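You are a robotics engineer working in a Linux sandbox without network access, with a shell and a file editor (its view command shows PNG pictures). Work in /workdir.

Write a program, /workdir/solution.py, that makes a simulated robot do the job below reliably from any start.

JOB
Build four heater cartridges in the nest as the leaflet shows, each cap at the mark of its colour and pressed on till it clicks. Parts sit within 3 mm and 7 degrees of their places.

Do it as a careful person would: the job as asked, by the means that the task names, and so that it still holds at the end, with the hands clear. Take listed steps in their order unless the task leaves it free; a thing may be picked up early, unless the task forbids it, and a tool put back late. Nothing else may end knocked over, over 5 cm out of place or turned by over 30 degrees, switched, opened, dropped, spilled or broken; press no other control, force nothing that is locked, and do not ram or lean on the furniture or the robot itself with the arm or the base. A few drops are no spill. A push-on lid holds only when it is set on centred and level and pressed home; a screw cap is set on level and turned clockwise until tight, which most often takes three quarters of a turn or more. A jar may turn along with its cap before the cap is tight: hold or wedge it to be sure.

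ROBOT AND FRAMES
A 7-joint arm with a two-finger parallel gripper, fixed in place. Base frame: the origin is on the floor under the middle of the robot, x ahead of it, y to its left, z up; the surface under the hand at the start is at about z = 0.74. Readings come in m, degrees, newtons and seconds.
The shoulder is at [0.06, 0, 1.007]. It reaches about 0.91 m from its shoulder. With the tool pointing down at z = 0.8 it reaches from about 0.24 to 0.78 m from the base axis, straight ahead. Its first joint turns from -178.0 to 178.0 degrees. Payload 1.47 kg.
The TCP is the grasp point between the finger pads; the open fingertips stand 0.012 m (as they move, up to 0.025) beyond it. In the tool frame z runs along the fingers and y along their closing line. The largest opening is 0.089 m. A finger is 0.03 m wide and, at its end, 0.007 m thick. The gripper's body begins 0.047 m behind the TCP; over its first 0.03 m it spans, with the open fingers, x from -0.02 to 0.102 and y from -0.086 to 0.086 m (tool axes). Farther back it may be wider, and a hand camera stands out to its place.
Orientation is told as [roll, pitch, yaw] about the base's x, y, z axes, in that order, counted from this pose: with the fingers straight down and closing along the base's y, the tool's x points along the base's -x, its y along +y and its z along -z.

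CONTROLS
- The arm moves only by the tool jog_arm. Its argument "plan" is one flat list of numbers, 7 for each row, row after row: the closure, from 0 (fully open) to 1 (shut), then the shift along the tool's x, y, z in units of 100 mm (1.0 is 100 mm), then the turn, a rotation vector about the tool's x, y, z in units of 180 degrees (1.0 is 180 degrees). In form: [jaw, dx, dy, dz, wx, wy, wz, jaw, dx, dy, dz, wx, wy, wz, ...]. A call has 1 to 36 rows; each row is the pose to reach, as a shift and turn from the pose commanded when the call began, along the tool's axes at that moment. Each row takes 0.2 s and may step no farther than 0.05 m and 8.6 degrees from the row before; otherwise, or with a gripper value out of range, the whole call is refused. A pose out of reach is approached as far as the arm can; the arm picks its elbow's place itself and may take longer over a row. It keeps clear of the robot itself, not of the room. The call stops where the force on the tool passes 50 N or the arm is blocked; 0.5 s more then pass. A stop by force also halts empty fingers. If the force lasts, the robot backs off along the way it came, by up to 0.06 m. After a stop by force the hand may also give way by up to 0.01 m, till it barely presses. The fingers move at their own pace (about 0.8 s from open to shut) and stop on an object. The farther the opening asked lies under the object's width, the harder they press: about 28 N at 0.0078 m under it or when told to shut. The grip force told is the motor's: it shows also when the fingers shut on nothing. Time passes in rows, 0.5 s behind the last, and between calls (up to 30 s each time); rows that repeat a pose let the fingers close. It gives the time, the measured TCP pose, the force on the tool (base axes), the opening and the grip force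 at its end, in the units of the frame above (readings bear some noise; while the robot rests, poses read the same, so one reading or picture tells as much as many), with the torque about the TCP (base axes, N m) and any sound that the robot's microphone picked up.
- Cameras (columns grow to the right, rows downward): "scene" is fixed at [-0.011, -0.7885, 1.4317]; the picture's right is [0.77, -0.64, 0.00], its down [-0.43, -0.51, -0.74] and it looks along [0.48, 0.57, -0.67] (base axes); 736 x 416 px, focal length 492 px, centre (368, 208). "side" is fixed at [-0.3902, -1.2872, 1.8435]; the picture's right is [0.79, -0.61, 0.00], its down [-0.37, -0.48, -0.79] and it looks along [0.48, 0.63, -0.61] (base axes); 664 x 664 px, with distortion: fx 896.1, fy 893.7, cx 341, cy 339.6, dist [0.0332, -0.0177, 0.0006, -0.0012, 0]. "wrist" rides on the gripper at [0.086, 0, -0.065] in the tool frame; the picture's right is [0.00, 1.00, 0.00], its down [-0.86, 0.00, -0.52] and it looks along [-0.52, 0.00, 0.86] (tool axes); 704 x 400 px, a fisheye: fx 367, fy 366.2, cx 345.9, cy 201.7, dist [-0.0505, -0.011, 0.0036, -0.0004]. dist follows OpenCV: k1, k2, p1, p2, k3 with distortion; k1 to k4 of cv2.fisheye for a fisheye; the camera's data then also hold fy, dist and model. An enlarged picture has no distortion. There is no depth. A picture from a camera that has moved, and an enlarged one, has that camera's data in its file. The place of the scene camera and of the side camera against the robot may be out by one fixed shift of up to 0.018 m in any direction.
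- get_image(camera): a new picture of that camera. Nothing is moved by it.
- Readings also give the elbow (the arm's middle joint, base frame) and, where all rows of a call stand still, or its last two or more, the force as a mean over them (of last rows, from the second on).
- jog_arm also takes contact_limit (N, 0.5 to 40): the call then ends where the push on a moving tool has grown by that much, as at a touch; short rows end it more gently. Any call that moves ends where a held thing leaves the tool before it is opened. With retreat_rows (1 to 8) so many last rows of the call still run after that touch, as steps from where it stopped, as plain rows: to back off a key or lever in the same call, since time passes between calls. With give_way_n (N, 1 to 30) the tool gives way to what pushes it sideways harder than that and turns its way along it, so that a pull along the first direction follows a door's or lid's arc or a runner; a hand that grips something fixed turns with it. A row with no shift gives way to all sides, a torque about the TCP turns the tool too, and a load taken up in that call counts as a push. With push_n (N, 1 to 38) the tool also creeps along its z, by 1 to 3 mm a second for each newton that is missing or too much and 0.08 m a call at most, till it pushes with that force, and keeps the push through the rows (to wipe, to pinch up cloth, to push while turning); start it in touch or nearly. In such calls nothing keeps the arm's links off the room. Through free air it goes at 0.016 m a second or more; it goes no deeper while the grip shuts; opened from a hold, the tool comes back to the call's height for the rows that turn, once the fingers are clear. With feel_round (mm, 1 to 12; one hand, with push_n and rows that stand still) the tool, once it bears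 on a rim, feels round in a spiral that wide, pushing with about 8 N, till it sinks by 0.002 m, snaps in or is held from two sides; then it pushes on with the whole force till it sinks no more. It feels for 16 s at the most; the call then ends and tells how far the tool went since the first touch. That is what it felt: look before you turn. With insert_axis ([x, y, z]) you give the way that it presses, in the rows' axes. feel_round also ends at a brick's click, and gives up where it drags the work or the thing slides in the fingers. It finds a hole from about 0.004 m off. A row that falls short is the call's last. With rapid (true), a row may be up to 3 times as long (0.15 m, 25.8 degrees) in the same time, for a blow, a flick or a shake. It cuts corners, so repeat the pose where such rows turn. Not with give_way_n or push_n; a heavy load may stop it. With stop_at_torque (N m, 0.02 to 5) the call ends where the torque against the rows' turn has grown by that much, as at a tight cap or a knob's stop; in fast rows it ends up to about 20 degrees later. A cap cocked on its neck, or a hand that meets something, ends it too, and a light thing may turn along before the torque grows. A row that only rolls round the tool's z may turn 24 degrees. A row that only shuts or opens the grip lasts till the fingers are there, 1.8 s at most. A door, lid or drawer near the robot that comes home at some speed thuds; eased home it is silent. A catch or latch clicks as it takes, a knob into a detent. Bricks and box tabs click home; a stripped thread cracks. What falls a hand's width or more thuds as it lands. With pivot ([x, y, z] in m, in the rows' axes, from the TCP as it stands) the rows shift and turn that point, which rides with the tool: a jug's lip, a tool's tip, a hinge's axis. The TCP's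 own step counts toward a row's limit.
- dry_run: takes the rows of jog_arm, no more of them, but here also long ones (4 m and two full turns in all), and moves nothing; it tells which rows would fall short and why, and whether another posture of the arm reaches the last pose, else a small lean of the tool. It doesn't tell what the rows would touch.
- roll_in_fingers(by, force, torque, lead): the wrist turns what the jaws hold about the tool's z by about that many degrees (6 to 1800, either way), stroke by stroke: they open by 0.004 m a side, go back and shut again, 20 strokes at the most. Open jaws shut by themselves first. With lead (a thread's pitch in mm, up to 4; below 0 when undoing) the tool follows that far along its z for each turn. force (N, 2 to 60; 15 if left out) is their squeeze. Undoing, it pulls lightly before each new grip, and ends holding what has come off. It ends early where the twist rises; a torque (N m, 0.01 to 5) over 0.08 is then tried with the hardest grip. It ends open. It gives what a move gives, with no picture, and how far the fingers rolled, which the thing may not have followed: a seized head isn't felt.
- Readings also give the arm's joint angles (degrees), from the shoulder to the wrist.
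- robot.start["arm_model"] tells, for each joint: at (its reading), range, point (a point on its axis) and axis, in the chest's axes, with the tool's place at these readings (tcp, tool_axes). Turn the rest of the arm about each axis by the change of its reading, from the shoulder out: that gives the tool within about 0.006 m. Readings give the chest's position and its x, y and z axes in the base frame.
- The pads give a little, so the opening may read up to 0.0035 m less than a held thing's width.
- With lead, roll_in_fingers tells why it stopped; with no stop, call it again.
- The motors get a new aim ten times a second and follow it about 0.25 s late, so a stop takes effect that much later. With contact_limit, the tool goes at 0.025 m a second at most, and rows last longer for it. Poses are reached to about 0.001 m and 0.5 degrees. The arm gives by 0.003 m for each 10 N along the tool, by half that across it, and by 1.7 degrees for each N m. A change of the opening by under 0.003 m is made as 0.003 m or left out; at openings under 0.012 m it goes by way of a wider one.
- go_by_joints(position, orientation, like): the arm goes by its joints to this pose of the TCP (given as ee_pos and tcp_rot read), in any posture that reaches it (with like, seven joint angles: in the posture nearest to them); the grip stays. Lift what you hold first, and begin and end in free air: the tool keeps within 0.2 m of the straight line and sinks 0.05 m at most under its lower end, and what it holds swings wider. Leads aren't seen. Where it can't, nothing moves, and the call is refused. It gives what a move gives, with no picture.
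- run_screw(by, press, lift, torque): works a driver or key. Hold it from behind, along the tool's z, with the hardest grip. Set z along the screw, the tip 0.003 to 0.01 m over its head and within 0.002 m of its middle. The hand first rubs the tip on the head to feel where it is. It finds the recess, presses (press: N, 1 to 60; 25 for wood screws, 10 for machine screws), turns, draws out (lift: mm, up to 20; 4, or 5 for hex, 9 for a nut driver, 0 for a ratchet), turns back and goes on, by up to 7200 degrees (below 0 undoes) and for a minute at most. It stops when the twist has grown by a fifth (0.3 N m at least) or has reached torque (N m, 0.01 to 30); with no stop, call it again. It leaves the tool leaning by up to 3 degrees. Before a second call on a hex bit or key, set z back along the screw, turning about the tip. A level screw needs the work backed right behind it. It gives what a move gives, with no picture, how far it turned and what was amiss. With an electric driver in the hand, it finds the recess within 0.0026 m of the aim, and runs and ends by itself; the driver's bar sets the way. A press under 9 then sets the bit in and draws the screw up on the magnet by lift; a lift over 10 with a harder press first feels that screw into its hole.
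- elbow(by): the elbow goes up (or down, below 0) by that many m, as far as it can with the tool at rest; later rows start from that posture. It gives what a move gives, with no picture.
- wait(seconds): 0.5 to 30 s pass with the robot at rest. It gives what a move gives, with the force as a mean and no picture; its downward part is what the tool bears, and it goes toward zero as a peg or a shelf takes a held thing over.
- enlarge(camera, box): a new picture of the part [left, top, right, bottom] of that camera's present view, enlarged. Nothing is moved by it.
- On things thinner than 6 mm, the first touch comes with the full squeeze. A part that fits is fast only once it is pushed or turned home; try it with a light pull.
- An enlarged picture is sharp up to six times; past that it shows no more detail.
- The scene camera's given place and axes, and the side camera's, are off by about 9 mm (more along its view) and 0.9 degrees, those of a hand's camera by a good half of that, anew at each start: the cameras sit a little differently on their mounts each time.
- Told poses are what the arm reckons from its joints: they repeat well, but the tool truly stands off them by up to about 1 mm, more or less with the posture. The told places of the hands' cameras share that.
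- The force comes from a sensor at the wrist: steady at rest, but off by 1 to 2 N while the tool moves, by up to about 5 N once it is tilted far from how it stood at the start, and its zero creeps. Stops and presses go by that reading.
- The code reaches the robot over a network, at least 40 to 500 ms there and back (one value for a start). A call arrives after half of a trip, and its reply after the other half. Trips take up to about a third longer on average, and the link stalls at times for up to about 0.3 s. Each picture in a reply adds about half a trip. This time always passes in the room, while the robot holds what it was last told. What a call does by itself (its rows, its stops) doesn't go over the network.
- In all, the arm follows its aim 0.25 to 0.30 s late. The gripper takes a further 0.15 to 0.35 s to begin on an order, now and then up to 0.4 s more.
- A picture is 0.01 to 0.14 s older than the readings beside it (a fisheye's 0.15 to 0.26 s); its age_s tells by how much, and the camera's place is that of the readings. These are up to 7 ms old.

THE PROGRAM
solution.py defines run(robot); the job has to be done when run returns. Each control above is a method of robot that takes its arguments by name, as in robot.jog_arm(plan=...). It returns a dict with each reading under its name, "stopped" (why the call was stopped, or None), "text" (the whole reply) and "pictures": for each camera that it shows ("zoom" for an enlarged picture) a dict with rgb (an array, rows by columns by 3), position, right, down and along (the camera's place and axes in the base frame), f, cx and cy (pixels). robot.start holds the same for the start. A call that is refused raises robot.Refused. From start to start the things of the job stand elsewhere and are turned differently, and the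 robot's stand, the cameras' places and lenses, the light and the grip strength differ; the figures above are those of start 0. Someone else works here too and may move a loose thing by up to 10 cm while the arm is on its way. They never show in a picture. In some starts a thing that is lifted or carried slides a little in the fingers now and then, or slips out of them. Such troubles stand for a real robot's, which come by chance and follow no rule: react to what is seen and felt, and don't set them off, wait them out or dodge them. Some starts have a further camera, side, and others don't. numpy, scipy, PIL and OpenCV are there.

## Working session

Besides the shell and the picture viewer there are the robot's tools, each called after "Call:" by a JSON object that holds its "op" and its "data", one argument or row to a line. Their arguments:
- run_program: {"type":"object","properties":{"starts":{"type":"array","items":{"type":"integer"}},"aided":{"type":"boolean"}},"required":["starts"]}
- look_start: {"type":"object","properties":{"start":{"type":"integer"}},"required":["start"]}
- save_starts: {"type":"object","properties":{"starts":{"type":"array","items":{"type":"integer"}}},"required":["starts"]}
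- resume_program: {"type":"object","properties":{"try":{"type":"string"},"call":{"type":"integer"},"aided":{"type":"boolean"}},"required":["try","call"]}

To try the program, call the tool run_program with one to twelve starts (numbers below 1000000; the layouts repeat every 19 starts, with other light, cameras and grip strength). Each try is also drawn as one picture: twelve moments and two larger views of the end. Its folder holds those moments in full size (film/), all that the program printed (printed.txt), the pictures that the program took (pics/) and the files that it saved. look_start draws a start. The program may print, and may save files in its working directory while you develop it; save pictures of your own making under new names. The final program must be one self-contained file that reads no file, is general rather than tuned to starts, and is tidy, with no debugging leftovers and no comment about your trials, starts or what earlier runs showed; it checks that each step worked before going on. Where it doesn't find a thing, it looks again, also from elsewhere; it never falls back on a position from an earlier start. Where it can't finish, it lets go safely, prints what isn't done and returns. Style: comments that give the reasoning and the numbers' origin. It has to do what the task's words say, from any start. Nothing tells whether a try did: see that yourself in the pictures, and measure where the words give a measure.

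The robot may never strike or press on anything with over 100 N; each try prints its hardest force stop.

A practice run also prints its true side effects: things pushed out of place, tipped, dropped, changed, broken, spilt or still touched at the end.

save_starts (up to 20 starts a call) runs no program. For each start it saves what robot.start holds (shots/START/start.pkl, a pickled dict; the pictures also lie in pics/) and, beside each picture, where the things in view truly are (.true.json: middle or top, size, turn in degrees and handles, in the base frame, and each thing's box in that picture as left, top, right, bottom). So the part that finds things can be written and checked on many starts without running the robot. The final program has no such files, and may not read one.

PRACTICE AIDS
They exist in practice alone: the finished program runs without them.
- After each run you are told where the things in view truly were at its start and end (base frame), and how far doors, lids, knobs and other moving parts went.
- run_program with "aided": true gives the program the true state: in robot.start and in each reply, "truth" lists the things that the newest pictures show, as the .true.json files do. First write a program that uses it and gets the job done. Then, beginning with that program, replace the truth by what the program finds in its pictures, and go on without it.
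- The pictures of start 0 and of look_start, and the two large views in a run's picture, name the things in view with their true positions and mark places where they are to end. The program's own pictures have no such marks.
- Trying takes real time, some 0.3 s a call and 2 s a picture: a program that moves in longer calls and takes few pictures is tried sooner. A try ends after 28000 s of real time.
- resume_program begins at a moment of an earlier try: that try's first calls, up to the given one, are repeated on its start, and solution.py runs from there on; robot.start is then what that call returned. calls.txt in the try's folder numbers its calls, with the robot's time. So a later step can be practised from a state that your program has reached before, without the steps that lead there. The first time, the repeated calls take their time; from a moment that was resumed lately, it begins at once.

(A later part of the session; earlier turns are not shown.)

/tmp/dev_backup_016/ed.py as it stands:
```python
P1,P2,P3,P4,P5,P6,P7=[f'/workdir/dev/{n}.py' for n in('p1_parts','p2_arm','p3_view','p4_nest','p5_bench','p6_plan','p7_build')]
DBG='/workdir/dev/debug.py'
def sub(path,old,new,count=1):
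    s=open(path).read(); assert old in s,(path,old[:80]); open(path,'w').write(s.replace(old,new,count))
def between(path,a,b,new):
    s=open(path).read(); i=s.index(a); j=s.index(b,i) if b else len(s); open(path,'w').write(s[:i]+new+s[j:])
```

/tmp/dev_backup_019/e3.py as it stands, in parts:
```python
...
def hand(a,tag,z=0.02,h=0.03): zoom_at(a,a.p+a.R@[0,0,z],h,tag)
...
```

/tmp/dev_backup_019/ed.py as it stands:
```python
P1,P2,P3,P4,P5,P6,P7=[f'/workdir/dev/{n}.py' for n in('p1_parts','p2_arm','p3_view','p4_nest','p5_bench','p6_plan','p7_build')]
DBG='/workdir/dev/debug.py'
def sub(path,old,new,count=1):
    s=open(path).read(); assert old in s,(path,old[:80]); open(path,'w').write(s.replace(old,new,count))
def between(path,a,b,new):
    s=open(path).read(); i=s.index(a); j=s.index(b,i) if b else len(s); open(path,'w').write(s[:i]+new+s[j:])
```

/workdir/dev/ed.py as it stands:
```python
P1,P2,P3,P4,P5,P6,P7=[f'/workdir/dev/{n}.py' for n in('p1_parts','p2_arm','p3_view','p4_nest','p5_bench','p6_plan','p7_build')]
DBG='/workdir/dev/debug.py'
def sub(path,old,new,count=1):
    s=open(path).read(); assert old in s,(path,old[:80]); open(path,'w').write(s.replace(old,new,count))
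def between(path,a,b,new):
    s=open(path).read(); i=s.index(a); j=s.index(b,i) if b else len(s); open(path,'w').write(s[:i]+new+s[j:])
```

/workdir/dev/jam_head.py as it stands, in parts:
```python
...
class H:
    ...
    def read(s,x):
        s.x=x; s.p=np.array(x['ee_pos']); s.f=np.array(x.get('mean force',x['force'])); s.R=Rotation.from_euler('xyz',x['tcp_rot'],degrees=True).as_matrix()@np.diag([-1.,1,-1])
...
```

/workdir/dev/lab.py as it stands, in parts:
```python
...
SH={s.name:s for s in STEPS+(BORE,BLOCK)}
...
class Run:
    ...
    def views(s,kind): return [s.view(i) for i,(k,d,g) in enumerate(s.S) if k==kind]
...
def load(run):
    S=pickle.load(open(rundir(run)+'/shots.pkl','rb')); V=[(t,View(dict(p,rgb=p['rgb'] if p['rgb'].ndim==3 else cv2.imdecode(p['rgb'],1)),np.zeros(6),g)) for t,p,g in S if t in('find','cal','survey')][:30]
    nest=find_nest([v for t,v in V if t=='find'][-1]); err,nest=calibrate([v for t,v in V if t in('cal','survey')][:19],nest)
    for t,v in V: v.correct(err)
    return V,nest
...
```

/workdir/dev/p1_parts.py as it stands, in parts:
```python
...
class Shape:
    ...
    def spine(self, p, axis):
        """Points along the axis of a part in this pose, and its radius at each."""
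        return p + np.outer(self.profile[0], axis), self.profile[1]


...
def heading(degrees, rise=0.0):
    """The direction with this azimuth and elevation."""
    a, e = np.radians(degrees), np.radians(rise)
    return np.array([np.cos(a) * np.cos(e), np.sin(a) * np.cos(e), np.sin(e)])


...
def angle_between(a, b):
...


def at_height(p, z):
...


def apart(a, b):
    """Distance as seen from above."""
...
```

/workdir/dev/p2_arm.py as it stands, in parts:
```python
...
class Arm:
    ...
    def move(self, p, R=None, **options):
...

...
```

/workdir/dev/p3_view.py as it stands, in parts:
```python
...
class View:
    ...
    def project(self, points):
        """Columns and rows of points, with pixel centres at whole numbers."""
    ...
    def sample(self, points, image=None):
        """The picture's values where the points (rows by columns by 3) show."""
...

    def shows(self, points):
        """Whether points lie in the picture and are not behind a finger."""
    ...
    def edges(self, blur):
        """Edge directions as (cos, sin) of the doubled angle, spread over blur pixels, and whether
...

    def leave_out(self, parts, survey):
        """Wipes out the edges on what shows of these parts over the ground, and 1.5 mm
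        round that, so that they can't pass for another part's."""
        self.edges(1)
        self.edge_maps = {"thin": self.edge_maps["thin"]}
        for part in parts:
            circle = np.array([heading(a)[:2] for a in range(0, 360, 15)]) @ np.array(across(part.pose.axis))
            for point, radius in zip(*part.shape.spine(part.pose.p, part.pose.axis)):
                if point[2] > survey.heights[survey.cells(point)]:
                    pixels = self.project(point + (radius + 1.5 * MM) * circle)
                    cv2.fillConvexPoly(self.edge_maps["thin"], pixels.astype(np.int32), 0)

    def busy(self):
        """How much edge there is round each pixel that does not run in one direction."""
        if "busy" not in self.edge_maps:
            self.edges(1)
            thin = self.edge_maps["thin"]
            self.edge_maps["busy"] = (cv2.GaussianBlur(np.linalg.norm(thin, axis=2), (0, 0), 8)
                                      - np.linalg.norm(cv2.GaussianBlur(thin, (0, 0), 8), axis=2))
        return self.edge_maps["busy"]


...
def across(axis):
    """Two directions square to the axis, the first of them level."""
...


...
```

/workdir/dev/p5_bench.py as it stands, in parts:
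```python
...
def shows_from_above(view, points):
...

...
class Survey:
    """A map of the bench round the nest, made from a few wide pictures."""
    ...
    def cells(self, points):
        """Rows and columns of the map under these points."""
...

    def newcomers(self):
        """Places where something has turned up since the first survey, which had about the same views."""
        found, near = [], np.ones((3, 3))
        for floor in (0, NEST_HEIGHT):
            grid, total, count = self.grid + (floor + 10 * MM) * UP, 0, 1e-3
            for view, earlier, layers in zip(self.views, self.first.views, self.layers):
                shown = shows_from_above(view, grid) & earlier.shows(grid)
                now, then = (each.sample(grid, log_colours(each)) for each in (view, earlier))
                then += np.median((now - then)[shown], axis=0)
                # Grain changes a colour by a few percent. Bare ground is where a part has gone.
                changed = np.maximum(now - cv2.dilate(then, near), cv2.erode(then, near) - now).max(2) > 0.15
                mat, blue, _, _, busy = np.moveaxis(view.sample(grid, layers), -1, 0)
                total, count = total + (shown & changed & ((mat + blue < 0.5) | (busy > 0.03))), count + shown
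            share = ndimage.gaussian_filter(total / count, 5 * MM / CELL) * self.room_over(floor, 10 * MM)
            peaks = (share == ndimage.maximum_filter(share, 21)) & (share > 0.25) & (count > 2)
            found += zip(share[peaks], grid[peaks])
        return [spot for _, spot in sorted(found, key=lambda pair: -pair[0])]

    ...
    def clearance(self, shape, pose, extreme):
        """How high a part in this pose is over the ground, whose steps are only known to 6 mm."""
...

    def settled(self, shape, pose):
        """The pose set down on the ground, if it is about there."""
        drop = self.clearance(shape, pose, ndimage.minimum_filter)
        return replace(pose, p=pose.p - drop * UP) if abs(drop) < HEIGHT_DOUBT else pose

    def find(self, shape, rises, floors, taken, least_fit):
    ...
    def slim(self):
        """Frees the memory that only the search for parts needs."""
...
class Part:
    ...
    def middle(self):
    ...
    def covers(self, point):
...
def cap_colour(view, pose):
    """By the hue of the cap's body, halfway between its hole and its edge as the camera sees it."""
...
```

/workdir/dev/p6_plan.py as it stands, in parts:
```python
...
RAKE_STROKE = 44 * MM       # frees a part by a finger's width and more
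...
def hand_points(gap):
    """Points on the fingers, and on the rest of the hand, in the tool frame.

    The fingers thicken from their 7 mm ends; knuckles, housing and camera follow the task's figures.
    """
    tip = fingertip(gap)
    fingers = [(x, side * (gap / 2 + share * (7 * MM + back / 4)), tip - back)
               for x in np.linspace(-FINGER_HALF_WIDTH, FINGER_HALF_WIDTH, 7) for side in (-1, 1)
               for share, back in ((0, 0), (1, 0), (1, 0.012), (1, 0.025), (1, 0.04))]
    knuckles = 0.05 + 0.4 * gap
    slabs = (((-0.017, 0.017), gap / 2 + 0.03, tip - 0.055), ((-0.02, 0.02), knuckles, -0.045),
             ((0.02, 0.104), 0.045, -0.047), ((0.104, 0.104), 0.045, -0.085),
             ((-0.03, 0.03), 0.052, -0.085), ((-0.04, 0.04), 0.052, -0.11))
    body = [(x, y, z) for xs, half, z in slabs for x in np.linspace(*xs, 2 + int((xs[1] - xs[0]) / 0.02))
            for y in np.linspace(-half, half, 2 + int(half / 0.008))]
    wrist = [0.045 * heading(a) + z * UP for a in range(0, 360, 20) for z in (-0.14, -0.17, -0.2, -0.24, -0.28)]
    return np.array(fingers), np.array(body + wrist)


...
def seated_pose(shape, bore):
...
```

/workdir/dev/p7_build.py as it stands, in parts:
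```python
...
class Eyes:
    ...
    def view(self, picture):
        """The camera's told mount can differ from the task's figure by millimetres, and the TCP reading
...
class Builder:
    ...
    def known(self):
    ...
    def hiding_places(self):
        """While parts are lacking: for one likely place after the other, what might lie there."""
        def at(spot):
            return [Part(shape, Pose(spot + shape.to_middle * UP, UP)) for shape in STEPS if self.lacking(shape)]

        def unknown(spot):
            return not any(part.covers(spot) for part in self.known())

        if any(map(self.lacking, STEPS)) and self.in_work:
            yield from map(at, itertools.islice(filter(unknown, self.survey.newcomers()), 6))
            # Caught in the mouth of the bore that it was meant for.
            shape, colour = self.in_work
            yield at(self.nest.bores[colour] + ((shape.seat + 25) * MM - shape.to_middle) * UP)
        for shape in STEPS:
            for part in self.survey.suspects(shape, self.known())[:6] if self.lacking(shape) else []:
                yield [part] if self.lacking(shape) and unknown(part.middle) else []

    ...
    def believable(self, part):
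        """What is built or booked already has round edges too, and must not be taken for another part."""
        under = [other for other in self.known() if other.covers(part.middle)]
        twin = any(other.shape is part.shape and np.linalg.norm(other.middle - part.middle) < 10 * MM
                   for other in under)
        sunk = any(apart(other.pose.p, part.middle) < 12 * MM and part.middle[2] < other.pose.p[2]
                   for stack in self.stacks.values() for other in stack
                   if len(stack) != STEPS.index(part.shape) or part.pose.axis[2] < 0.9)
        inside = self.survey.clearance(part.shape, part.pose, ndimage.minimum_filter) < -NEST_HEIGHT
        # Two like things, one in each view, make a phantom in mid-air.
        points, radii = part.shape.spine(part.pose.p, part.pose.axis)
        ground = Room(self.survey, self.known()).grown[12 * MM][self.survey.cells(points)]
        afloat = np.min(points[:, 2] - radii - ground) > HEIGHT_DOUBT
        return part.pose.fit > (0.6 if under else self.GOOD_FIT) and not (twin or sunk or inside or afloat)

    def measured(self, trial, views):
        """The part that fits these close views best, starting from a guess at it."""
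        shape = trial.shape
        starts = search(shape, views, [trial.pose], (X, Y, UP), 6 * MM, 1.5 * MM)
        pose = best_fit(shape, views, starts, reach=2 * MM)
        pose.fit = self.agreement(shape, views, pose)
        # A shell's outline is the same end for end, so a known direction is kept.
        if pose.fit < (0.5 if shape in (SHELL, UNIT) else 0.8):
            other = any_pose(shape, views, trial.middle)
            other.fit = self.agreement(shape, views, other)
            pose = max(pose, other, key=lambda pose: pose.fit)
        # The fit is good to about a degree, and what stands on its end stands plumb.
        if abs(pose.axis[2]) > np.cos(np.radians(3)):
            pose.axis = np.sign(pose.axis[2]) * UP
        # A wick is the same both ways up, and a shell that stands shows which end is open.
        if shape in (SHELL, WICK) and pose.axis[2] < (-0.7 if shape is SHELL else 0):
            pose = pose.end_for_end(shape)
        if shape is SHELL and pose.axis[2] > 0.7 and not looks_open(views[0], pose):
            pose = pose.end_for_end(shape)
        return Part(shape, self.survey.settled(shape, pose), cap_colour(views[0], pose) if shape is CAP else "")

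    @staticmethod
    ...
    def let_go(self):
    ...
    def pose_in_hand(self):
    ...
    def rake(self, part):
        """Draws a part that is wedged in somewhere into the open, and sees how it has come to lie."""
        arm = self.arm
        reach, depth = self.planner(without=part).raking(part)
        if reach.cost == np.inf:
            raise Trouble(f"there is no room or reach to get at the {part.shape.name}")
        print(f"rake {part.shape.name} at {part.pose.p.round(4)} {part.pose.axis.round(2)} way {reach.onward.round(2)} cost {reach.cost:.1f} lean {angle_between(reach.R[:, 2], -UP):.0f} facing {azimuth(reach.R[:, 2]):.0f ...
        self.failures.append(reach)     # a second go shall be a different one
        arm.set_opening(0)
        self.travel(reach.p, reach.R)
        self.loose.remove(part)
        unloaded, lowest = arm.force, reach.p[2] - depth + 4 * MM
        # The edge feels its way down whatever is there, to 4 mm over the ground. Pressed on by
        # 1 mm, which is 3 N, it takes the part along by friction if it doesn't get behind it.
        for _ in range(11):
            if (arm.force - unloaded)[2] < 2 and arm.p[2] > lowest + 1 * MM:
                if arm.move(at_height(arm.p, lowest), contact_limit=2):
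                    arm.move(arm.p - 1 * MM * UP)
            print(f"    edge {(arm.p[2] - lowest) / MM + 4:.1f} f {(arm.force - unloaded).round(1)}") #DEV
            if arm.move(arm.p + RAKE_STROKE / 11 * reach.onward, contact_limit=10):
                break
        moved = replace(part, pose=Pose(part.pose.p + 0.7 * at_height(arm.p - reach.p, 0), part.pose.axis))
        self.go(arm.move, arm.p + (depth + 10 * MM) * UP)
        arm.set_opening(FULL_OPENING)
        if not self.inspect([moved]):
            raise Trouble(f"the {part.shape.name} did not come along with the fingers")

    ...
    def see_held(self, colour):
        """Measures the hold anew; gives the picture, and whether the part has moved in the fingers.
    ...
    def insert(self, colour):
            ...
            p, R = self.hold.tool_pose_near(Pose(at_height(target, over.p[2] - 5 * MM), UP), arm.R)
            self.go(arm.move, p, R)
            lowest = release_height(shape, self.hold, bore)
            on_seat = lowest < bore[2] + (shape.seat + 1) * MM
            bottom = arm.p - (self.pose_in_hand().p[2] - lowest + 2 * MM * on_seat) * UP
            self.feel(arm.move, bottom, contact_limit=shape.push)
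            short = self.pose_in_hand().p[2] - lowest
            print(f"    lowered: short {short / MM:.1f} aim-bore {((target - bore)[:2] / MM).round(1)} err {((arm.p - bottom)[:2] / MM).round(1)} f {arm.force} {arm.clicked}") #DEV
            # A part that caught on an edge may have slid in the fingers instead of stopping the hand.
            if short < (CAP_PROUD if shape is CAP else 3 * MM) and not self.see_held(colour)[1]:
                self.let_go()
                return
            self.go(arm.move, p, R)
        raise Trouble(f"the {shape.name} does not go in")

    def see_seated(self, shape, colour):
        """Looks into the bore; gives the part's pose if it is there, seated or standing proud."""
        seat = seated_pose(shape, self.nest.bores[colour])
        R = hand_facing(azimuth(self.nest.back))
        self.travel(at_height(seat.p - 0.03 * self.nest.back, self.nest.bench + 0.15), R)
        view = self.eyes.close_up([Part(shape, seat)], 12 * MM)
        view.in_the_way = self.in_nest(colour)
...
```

```bash
cd /workdir && cp dev/p6_plan.py /tmp/p6_old.py && python3 - <<'E'
exec(open('dev/ed.py').read())
# 1 hand model
sub(P6,'''    The fingers thicken from their 7 mm ends; knuckles, housing and camera follow the task's figures.
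''','''    The fingers thicken from their 7 mm ends; knuckles, housing and camera follow the task's figures.
    Behind those the hand is round, 48 mm in radius as felt, with points close enough to notice a unit's wire.
''')
sub(P6,'''             ((-0.03, 0.03), 0.052, -0.085), ((-0.04, 0.04), 0.052, -0.11))''','''             ((-0.03, 0.03), 0.052, -0.085), ((-0.03, 0.03), 0.052, -0.11))''')
sub(P6,'''    wrist = [0.045 * heading(a) + z * UP for a in range(0, 360, 20) for z in (-0.14, -0.17, -0.2, -0.24, -0.28)]
''','''    wrist = [0.048 * heading(a) - back * UP for a in range(0, 360, 15)
             for back in (*np.arange(0.08, 0.18, 0.012), 0.2, 0.24, 0.28)]
''')
# 2 wick
sub(P7,'''            # A part that caught on an edge may have slid in the fingers instead of stopping the hand.
            if short < (CAP_PROUD if shape is CAP else 3 * MM) and not self.see_held(colour)[1]:
                self.let_go()
                return
''','''            # A part that caught on an edge may have slid in the fingers instead of stopping the hand.
            entered = short < (CAP_PROUD if shape is CAP else 3 * MM) and not self.see_held(colour)[1]
            if shape is WICK and not entered:
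                # A squeezed wick can lodge in the shell's mouth and would lift the shell. Let go, it drops in.
                self.see_held(colour)
                wick = self.pose_in_hand()
                foot = wick.p - shape.below * wick.axis
                entered = foot[2] < top - 1 * MM and apart(foot, bore) < 4 * MM
                print(f"    wick foot {((foot - at_height(bore, top)) / MM).round(1)} {entered}") #DEV
            if entered:
                self.let_go()
                return
''')
# 3 settle
sub(P5,'''    def settled(self, shape, pose):
        """The pose set down on the ground, if it is about there."""
        drop = self.clearance(shape, pose, ndimage.minimum_filter)
        return replace(pose, p=pose.p - drop * UP) if abs(drop) < HEIGHT_DOUBT else pose
''','''    def settled(self, shape, pose, doubt=HEIGHT_DOUBT):
        """The pose set down on the ground, if it is there for all that is known of its height."""
        drop = self.clearance(shape, pose, ndimage.minimum_filter)
        return replace(pose, p=pose.p - drop * UP) if abs(drop) < doubt else pose
''')
sub(P7,'''        return Part(shape, self.survey.settled(shape, pose), cap_colour(views[0], pose) if shape is CAP else "")
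''','''        # Close views tell the height twice as well as wide ones.
        return Part(shape, self.survey.settled(shape, pose, HEIGHT_DOUBT / 2),
                    cap_colour(views[0], pose) if shape is CAP else "")
''')
# 4 rake
sub(P7,'''            if arm.move(arm.p + RAKE_STROKE / 11 * reach.onward, contact_limit=10):
                break
''','''            stopped = arm.move(arm.p + RAKE_STROKE / 11 * reach.onward, contact_limit=6)
            if stopped or apart(arm.force, unloaded) > 6:
                break
''')
# 5 sunk
sub(P7,'''        sunk = any(apart(other.pose.p, part.middle) < 12 * MM and part.middle[2] < other.pose.p[2]
                   for stack in self.stacks.values() for other in stack
                   if len(stack) != STEPS.index(part.shape) or part.pose.axis[2] < 0.9)
''','''        # Only the next part for a bore can be down in its stack: standing, and no lower than its seat.
        fitting = part.pose.axis[2] > 0.9 and part.pose.p[2] > self.nest.middle[2] + (part.shape.seat - 4) * MM
        sunk = any(apart(other.pose.p, part.middle) < 12 * MM and part.middle[2] < other.pose.p[2]
                   for stack in self.stacks.values() for other in stack
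                   if len(stack) != STEPS.index(part.shape) or not fitting)
''')
# 6 silhouettes
between(P3,'    def leave_out(self, parts, survey):','    def busy(self):','''    def silhouette(self, parts, survey, margin):
        """The pixels of what these parts show over the ground, with a margin round it."""
        mask = np.zeros(self.rgb.shape[:2], np.uint8)
        for part in parts:
            circle = np.array([heading(a)[:2] for a in range(0, 360, 15)]) @ np.array(across(part.pose.axis))
            for point, radius in zip(*part.shape.spine(part.pose.p, part.pose.axis)):
                if point[2] > survey.heights[survey.cells(point)] and self.shows(point):
                    cv2.fillConvexPoly(mask, self.project(point + (radius + margin) * circle).astype(np.int32), 1)
        return mask

    def leave_out(self, parts, survey):
        """Wipes out the edges of these parts, so that they can't pass for another's."""
        self.edges(1)
        self.edge_maps = {"thin": self.edge_maps["thin"] * (self.silhouette(parts, survey, 1.5 * MM) == 0)[..., None]}

''')
sub(P5,'''    def newcomers(self):
        """Places where something has turned up since the first survey, which had about the same views."""
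        found, near = [], np.ones((3, 3))
''','''    def newcomers(self, known):
        """Places where something but the known parts has turned up since the first survey,
        which had about the same views."""
        found, near = [], np.ones((3, 3))
        masks = [view.silhouette(known, self, 3 * MM) for view in self.views]
''')
sub(P5,'''            for view, earlier, layers in zip(self.views, self.first.views, self.layers):
                shown = shows_from_above(view, grid) & earlier.shows(grid)
''','''            for view, earlier, layers, mask in zip(self.views, self.first.views, self.layers, masks):
                shown = shows_from_above(view, grid) & earlier.shows(grid) & (view.sample(grid, mask) == 0)
''')
sub(P7,'self.survey.newcomers())','self.survey.newcomers(self.known()))')
E
grep -n "def shows" -A8 dev/p3_view.py | head -12
```

```text
48:    def shows(self, points):
49-        """Whether points lie in the picture and are not behind a finger."""
50-        uv = self.project(points)
51-        rows, columns = self.rgb.shape[:2]
52-        seen = np.all((uv > 2) & (uv < [columns - 3, rows - 3]), axis=-1)
53-        # The fisheye's image circle ends about 60 degrees off its axis.
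54-        seen &= unit_vector(points - self.eye) @ self.axes[:, 2] > np.cos(np.radians(57))
55-        start = (self.eye - self.tool_p) @ self.tool_R
56-        ray = (points - self.eye) @ self.tool_R + 1e-12
```

```bash
cd /workdir && python3 - <<'E'
exec(open('dev/ed.py').read())
sub(P3,'''                if point[2] > survey.heights[survey.cells(point)] and self.shows(point):
''','''                ahead = angle_between(point - self.eye, self.axes[:, 2]) < 65
                if ahead and point[2] > survey.heights[survey.cells(point)]:
''')
E
cat > /tmp/w10.py <<'E'
exec(open('dev/lab.py').read())
import re
for run in sys.argv[1:]:
    r=Run(run); V,nest=load(run); idx=[i for i,(k,d,g) in enumerate(r.S) if k=='survey']
    S0=Survey([r.view(i) for i in idx[:11]],nest); S0.slim(); last=None
    for k in range(11,len(idx)-10,11):
        T=r.S[idx[k+10]-1][1]; T0=r.S[idx[10]-1][1]
        allT={}
        for i in idx[k:k+11]:
            for t in r.S[i-1][1]: allT[(t['name'],*np.round(t['centre'][:2],2))]=t
        known=[];new=[]
        for t in allT.values():
            sh=SH[t['name'].split()[1]]; c=np.array(t['centre'])
            built=[b for b in nest.bores.values() if apart(b,c)<0.004]
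            if built: known.append(Part(sh,seated_pose(sh,built[0])))
            elif not any(np.linalg.norm(c-u['centre'])<0.01 for i in idx[:11] for u in r.S[i-1][1]): new.append((sh.name,c))
        key=[(n,tuple(c.round(2))) for n,c in new]
        if key==last or not new: continue
        last=key
        S=Survey([r.view(i) for i in idx[k:k+11]],nest,S0); t=time.time()
        out=[]
        for kn in ([],known):
            sp=[s for s in S.newcomers(kn) if not any(p.covers(s) for p in known)]
            out.append((len(sp),[next((j for j,s in enumerate(sp) if apart(s,c)<0.03),None) for n,c in new]))
        print(run,k//11,[n for n,c in new],'old',out[0],'masked',out[1],flush=True)
        for i in idx[k:k+11]: r.cache.pop(i)
    del r
E
python3 /tmp/w10.py 029_start14 030_start9 030_start4 029_start7 2>&1 | tail -32
```

```text
029_start14 1 ['shell'] old (5, [0]) masked (5, [0])
029_start14 2 ['shell'] old (12, [0]) masked (12, [0])
029_start14 3 ['wick'] old (10, [0]) masked (9, [0])
029_start14 5 ['wick'] old (15, [0]) masked (12, [0])
029_start14 7 ['wick'] old (14, [0]) masked (13, [0])
029_start14 8 ['wick'] old (10, [0]) masked (8, [0])
029_start14 9 ['wick'] old (11, [0]) masked (10, [0])
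029_start14 10 ['wick'] old (10, [0]) masked (9, [0])
029_start14 11 ['unit'] old (12, [0]) masked (12, [0])
029_start14 12 ['contact'] old (15, [0]) masked (13, [0])
029_start14 16 ['contact', 'contact'] old (15, [0, 1]) masked (14, [0, 1])
029_start14 18 ['contact', 'contact'] old (14, [0, 1]) masked (13, [0, 1])
029_start14 19 ['contact', 'contact'] old (12, [0, 1]) masked (11, [0, 1])
029_start14 20 ['contact', 'contact'] old (15, [0, 1]) masked (14, [0, 1])
030_start9 1 ['wick'] old (12, [0]) masked (8, [0])
030_start9 2 ['wick'] old (13, [0]) masked (7, [0])
030_start9 3 ['wick'] old (7, [0]) masked (4, [0])
030_start9 4 ['unit'] old (6, [0]) masked (4, [0])
030_start9 5 ['unit'] old (8, [0]) masked (6, [0])
030_start9 6 ['unit'] old (8, [0]) masked (5, [0])
030_start9 8 ['contact'] old (7, [0]) masked (5, [0])
030_start9 9 ['contact', 'contact'] old (11, [1, 0]) masked (8, [1, 0])
030_start4 1 ['shell'] old (9, [0]) masked (6, [0])
030_start4 2 ['wick'] old (12, [0]) masked (7, [0])
030_start4 3 ['wick'] old (11, [0]) masked (8, [0])
030_start4 5 ['contact'] old (8, [0]) masked (7, [0])
030_start4 6 ['contact'] old (13, [0]) masked (7, [0])
029_start7 1 ['wick'] old (7, [0]) masked (6, [0])
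```

```bash
cd /workdir && cat build.sh && wc -l dev/p*.py
```

```text
#!/bin/bash
# build.sh: development build; build.sh final: without the development lines; build.sh NAME: with experiment dev/x_NAME.py
cd /workdir
if [ "$1" = final ]; then cat dev/p[0-9]_*.py | grep -v '#DEV$' > solution.py; else cat dev/p[0-9]_*.py dev/debug.py ${1:+dev/x_$1.py} > solution.py; fi
python3 -c "import ast;ast.parse(open('solution.py').read())" && wc -l solution.py
   152 dev/p1_parts.py
   185 dev/p2_arm.py
   275 dev/p3_view.py
   102 dev/p4_nest.py
   264 dev/p5_bench.py
   330 dev/p6_plan.py
   655 dev/p7_build.py
  1963 total
```

```bash
cd /workdir && cat dev/p1_parts.py dev/p2_arm.py
```

```text
"""Builds four heater cartridges in the nest, in the leaflet's order: shells,
wicks, heater units, brass contacts, caps.

All seeing is done with the wrist camera. It is first calibrated on the nest's
colour marks; after that every part is found by fitting its known outline to
the edges in a picture: where it lies, again in the fingers, and once more in
its place. Lengths are in m and angles in degrees unless a name says otherwise.
"""
import itertools
from dataclasses import dataclass, replace
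from functools import cached_property, lru_cache

import cv2
import numpy as np
from scipy import ndimage
from scipy.optimize import least_squares
from scipy.spatial.transform import Rotation

MM = 0.001
X, Y, UP = np.eye(3)

# ---------------------------------------------------------------------------
# The things of the job. Sizes were measured in calibrated, enlarged pictures.
# ---------------------------------------------------------------------------
BENCH = 0.74                   # as the task tells it; the calibration measures it anew
NEST_HEIGHT = 30 * MM          # the nest's top over the bench
MARK_RISE = 0.6 * MM           # the colour marks are stuck on top of that
MARK_SIDES = np.array([15, 33]) * MM
MARK_AREA = MARK_SIDES.prod()
PITCH = 58 * MM                # from bore to bore
BORE_BEHIND_MARK = 30 * MM
NEST_HALF_LENGTH = 120 * MM
NEST_TABS = 9 * MM             # the height of the screwed-down tabs at its ends
NEST_FRONT, NEST_BACK = -42 * MM, 30 * MM      # its long sides, from the bores
TRAY_FLOOR, TRAY_RIM = 4 * MM, 16 * MM
BOX_HEIGHT = 0.12
HUES = {"red": 0, "yellow": 23, "green": 65, "blue": 112}    # OpenCV's 0..180


@dataclass(frozen=True)
class Shape:
    """A turned part. Its sizes are in mm along the axis, from its lower end."""
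    name: str
    rings: tuple        # (place, radius) of each circular edge
    barrels: tuple      # (from, to, radius) of each cylinder
    mark: float = 0     # the place on the axis that stands for the part's position
    seat: float = 0     # how high the mark is over the nest's top when built in
    grips: tuple = ()   # (place that the fingers take, how far they reach past it, its width); the usual one first
    squeeze: float = 0  # how far under that width they are told to close
    push: float = 0     # the force in N at which lowering it into its place is broken off
    rise: float = 90    # the axis's elevation when the part lies ready
    toppled: float = 0  # and when it lies on its side
    hollow: float = 0   # the radius of the hole that one can see through
    white: bool = False     # whether its edges can vanish in a burnt-out picture
    squash: float = 1   # the share of its width that the jaws leave a soft part

    @property
    def below(self):
        """From the mark down to the lower end."""
        return self.mark * MM

    @property
    def to_middle(self):
        """From the mark down to the middle."""
        return self.below - max(barrel[1] for barrel in self.barrels) * MM / 2

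    @property
    def radius(self):
        return max(barrel[2] for barrel in self.barrels) * MM

    @cached_property
    def profile(self):
        """Places at most 2 mm apart along the axis, counted from the mark, and the part's radius at each."""
        places, radii = np.array([(place, radius) for low, high, radius in self.barrels
                                  for place in np.linspace(low, high, int((high - low) / 2) + 2)] + [*self.rings]).T
        return (places - self.mark) * MM, radii * MM

    def over_lowest(self, rise):
        """How high the mark is over the lowest point, with the axis at this elevation."""
        places, radii = self.profile
        return np.max(radii * np.cos(np.radians(rise)) - places * np.sin(np.radians(rise)))

    def spine(self, p, axis):
        """Points along the axis of a part in this pose, and its radius at each."""
        return p + np.outer(self.profile[0], axis), self.profile[1]


# 8 mm under the width is the full grip; the wick is soft and so gets about 5 N.
# A shell may be pushed over its bore's chamfer, while unit and contact would swivel in the fingers.
SHELL = Shape("shell", rings=((62, 14.5), (62, 13.5), (0.4, 14.6)), barrels=((0, 62, 14.5),),
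              mark=62, seat=38, grips=((53, 9, 29), (31, 9, 29), (9, 9, 29)), squeeze=8, push=13,
              hollow=13.2, white=True)
WICK = Shape("wick", rings=((44, 11.2), (43, 12.2), (44, 5.0), (42.8, 3.8), (1, 12.3), (0, 5.0), (1.2, 3.8)),
             barrels=((0, 43, 12.2),), mark=44, seat=22, grips=((37, 8, 24.4), (24, 8, 24.4)), squeeze=7, push=5,
             white=True)
UNIT = Shape("unit", rings=((61.7, 11.7), (60.9, 12.5), (53.9, 12.5), (61.7, 3.2)),
             barrels=((3, 11, 1.6), (11, 42, 3.25), (53.8, 60.9, 12.5), (61.7, 82.3, 0.9), (82.3, 85, 0.55)),
             mark=57.3, seat=36.6, grips=((57.3, 9, 25),), squeeze=8, push=4, rise=12.3, toppled=12.3,
             white=True)
CONTACT = Shape("contact",
                rings=((12, 5.55), (10.8, 6.5), (12, 1.15), (2.4, 10), (0.4, 10), (0, 9.7), (0, 3.25)),
                barrels=((0, 2.4, 10), (2.4, 10.8, 6.45)), mark=12, seat=53,
                grips=((8.5, 3.7, 13), (1.2, 5, 20)), squeeze=8, push=4, toppled=-22)
CAP = Shape("cap", rings=((17, 15.3), (15.6, 16.7), (17, 7.1), (0.2, 16.8), (0, 15.2)), barrels=((0, 15.6, 16.7),),
            mark=17, seat=47, grips=((10.5, 6.5, 33.4), (5, 6.5, 33.4)), squeeze=8, push=7, hollow=7.1)
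STEPS = (SHELL, WICK, UNIT, CONTACT, CAP)
# A bore's chamfered mouth, and the nest's body round it.
BORE = Shape("bore", rings=((0, 16.2),), barrels=((-1, 0, 16.2),))
BLOCK = Shape("block", rings=(), barrels=((-26, 0, 29),), hollow=15.8)
WIRE_END = 28 * MM              # from a unit's mark to the tip of its wire
WIRE_TOP = UNIT.seat * MM + WIRE_END
CAP_PROUD = 5 * MM              # the most that a cap stands over its seat before it is pressed


class Trouble(Exception):
    """A step did not work out; the message says what was seen or felt."""


class GiveUp(Exception):
    """The job can't be finished; the message says why."""


def unit_vector(v):
    return v / np.maximum(np.linalg.norm(v, axis=-1, keepdims=True), 1e-12)


def turn(axis, degrees):
    return Rotation.from_rotvec(unit_vector(np.asarray(axis, float)) * np.radians(degrees)).as_matrix()


def heading(degrees, rise=0.0):
    """The direction with this azimuth and elevation."""
    a, e = np.radians(degrees), np.radians(rise)
    return np.array([np.cos(a) * np.cos(e), np.sin(a) * np.cos(e), np.sin(e)])


def azimuth(v):
    return np.degrees(np.arctan2(v[1], v[0]))


def angle_between(a, b):
    return np.degrees(np.arccos(np.clip(unit_vector(a) @ unit_vector(b), -1, 1)))


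def at_height(p, z):
    return np.array([p[0], p[1], z])


def apart(a, b):
    """Distance as seen from above."""
    return np.linalg.norm((np.asarray(a) - b)[..., :2], axis=-1)


# ---------------------------------------------------------------------------
# The arm and its gripper
# ---------------------------------------------------------------------------
FULL_OPENING = 89 * MM
FINGER_HALF_WIDTH = 15 * MM
FINGERS_DOWN = np.diag([-1.0, 1, -1])      # the tool's axes at roll, pitch and yaw 0


def fingertip(gap):
    """How far the fingertips stand beyond the TCP: they swing on 55 mm links
    (fitted to touches of the bench at five openings)."""
    return 25.1 * MM - 55 * MM + np.sqrt((55 * MM) ** 2 - (gap / 2 - 9.5 * MM) ** 2)


def finger_boxes(gap):
    """Corners, in the tool frame, of each finger's 7 mm blade and the thicker part behind it."""
    tip, boxes = fingertip(gap), []
    for thickness, front, back in ((7 * MM, 0, 22 * MM), (16 * MM, 22 * MM, 75 * MM)):
        for inner in (gap / 2, -gap / 2 - thickness):
            boxes.append((np.array([-FINGER_HALF_WIDTH, inner, tip - back]),
                          np.array([FINGER_HALF_WIDTH, inner + thickness, tip - front])))
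    return boxes


def roll_pitch_yaw(R):
    """The tool's axes as the robot tells them. The yaw is taken out first, so that level fingers are no special case."""
    R = R @ FINGERS_DOWN
    yaw = azimuth(R[:, 0])
    R = turn(UP, -yaw) @ R
    return np.degrees([np.arctan2(-R[1, 2], R[1, 1]), np.arctan2(-R[2, 0], R[0, 0])]).tolist() + [float(yaw)]


def hand_facing(camera_azimuth, lean=0.0):
    """The tool's axes with the fingers down, or leaning toward the camera's side."""
    return turn(UP, camera_azimuth) @ turn(Y, -lean) @ np.diag([1.0, -1, -1])


class Kinematics:
    """The arm's model, worked for many poses at once."""

    def __init__(self, start):
        model = start["arm_model"]
        chest, origin = np.array(start["chest axes"]).T, np.array(start["chest position"])
        self.at, self.limits = np.radians(model["at"]), np.radians(model["range"])
        self.points = np.array(model["point"]) @ chest.T + origin
        self.axes = unit_vector(np.array(model["axis"]) @ chest.T)
        self.tcp = chest @ model["tcp"] + origin
        self.tool = Rotation.from_matrix(chest @ np.array(model["tool_axes"]).T).as_matrix()
        self.shoulder = self.points[1]
        bends = np.outer(np.linspace(0, 1, 50), np.eye(7)[3])
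        self.span = np.linalg.norm(self.forward(bends)[2][:, 5] - self.shoulder, axis=1).max()

    def forward(self, q):
        """The tool's places and axes, and each joint's point and axis."""
        R, shift = np.tile(np.eye(3), (len(q), 1, 1)), np.zeros((len(q), 3))
        points, axes = [], []
        for i, (point, axis) in enumerate(zip(self.points, self.axes)):
            points.append(R @ point + shift)
            axes.append(R @ axis)
            R = R @ Rotation.from_rotvec(np.outer(q[:, i] - self.at[i], axis)).as_matrix()
            shift = points[-1] - R @ point
        return R @ self.tcp + shift, R @ self.tool, np.stack(points, 1), np.stack(axes, 1)

    def solve(self, p, R):
        """For each pose the easiest joint angles with the elbow up, their strain
        (inf: out of reach) and the wrist's place."""
        postures = [self.descend(p, R, wrist_bend) for wrist_bend in (1.0, -0.8)]
        q, strain, wrist = (np.array(values) for values in zip(*postures))
        easier = np.argmin(strain, axis=0), np.arange(len(p))
        return q[easier], strain[easier], wrist[easier]

    def descend(self, p, R, wrist_bend):
        """Damped least squares from the posture that faces each pose."""
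        outward = np.arctan2(*(p - self.shoulder)[:, 1::-1].T)
        facing = np.arctan2(-R[:, 0, 1], R[:, 1, 1]) + np.pi
        q = np.tile([0, 0.3, 0, 1.8, 0, wrist_bend, 0], (len(p), 1))
        q[:, 0], q[:, 6] = outward, ((outward - facing + np.pi) % (2 * np.pi) - np.pi) * (wrist_bend > 0)
        low, high = self.limits.T + np.radians([[6], [-6]])
        for step in range(36):
            now_p, now_R, points, axes = self.forward(q)
            # 0.3 m of miss counts like one radian.
            miss = np.c_[p - now_p, 0.3 * Rotation.from_matrix(R @ now_R.transpose(0, 2, 1)).as_rotvec()]
            J = np.concatenate([np.cross(axes, now_p[:, None] - points), 0.3 * axes], 2)
            elbow_up = np.diag(np.eye(7)[2]) * (2e-3 if step < 28 else 0)
            change = np.linalg.solve(J @ J.transpose(0, 2, 1) + elbow_up + 3e-4 * np.eye(7),
                                     J @ miss[..., None] - (q @ elbow_up)[..., None])[..., 0]
            change *= 0.4 / np.maximum(np.abs(change).max(1, keepdims=True), 0.4)
            q = np.clip(q + change, low, high)
        wrist = points[:, 5]
        slack = self.span - np.linalg.norm(wrist - self.shoulder, axis=1)
        from_column = apart(wrist, self.shoulder)
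        # A pole stands at the rear left of the robot's plate; the arm meets it when the wrist gets behind x = -0.02.
        from_pole = np.where(wrist[:, 1] > 0.3, wrist[:, 0] + 0.02, 1)
        strain = (0.12 * (q[:, [2, 4, 6]] ** 2).sum(1) + 0.5 * (q[:, 5] < 0)
                  + 3 * np.maximum(0, 0.4 - np.minimum(q - low, high - q)).sum(1)
                  + 30 * np.maximum(0, 0.05 - slack) + 20 * np.maximum(0, 0.25 - from_column)
                  + 10 * np.maximum(0, 0.12 - from_pole))
        # The model is good to 6 mm; wrist and column are each about 65 mm in radius.
        reached = (np.linalg.norm(miss, axis=1) < 2 * MM) & (slack > 4 * MM) & (from_column > 0.18) & (from_pole > 0)
        return q, np.where(reached, strain, np.inf), wrist


class Arm:
    """Moves by absolute poses, counted in the frame that the wrist camera is told in."""
    ROW_SHIFT, ROW_TURN, ROWS = 45 * MM, 8.0, 32      # a little under jog_arm's limits

    def __init__(self, robot):
        self.robot, self.model = robot, Kinematics(robot.start)
        self.reading_offset = np.zeros(3)
        self.clicked = False
        self.read(robot.start)
        self.opening = self.gap

    def read(self, reply):
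        self.p = np.array(reply["ee_pos"]) - self.reading_offset
        self.R = Rotation.from_euler("xyz", reply["tcp_rot"], degrees=True).as_matrix() @ FINGERS_DOWN
        self.joints = np.radians(reply["joint angles"])
        self.force = np.array(reply.get("mean force", reply["force"]))
        self.gap, self.grip_force = reply["finger_gap"], reply["grasp_force"]
        self.clicked |= any(word in str(reply.get("heard")) for word in ("snap", "click"))
        return reply["stopped"]

    def agree_with(self, view):
        """The TCP reading and the camera's told place differ by up to 1 mm; aiming goes by the camera."""
        self.reading_offset += self.p - view.tool_p
        self.p, self.R = view.tool_p, view.tool_R

    def rows(self, poses):
        jaw = np.clip(1 - self.opening / FULL_OPENING, 0, 1)
        return [float(x) for p, R in poses for x in
                (jaw, *((p - self.p) @ self.R / 0.1), *(Rotation.from_matrix(self.R.T @ R).as_rotvec() / np.pi))]

    def line(self, p, R, start):
        """Poses one row apart on the straight way from start to a pose."""
        from_p, from_R = start
        twist = Rotation.from_matrix(from_R.T @ R).as_rotvec()
        count = 1 + int(max(np.linalg.norm(p - from_p) / self.ROW_SHIFT,
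                            np.degrees(np.linalg.norm(twist)) / self.ROW_TURN))
        return [(from_p + t * (p - from_p), from_R @ Rotation.from_rotvec(t * twist).as_matrix())
                for t in np.arange(1, count + 1) / count]

    def follow(self, corners, **options):
        """Runs straight from pose to pose; gives the reason if the move was stopped."""
        poses = [(self.p, self.R)]
        for corner in corners:
            poses += self.line(*corner, start=poses[-1])
        for first in range(1, len(poses), self.ROWS):
            some = poses[first:first + self.ROWS]
            if len(self.line(*some[0], start=(self.p, self.R))) > 1:
                return "the arm fell short"
            # The last row is repeated, so that the arm has got there when it is read.
            stopped = self.read(self.robot.jog_arm(plan=self.rows(some + some[-1:]), **options))
            if stopped:
                return stopped
        return None

    def move(self, p, R=None, **options):
        return self.follow([(p, self.R if R is None else R)], **options)

    def set_opening(self, opening):
        self.opening = opening
        # A soft part that gives way can set off the robot's alarm for a lost part, which ends the call early.
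        # The jaws can also overshoot into it; they come back with the next call, and it needs time to follow.
        for _ in range(5):
            stopped = self.read(self.robot.jog_arm(plan=self.rows([(self.p, self.R)] * 3)))
            if not stopped and self.gap > opening - 1.5 * MM:
                break

    def joint_path(self, q, count=14):
        """The tool's places and axes while the joints run evenly to these angles."""
        return self.model.forward(np.linspace(self.joints, q, count))[:2]

    def swing(self, p, R, q, halvings=3):
        """Goes through free air into the posture q. Rows alone would let the elbow wander off."""
        try:
            return self.read(self.robot.go_by_joints(position=(p + self.reading_offset).tolist(),
                                                     orientation=roll_pitch_yaw(R), like=np.degrees(q).tolist()))
        except self.robot.Refused:
            if not halvings:
                return self.move(p, R)
        # With a part in the fingers the robot refuses long turns, but takes the same way in pieces.
        midway = (self.joints + q) / 2
        (mid_p,), (mid_R,), *_ = self.model.forward(midway[None])
        return self.swing(mid_p, mid_R, midway, halvings - 1) or self.swing(p, R, q, halvings - 1)
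```

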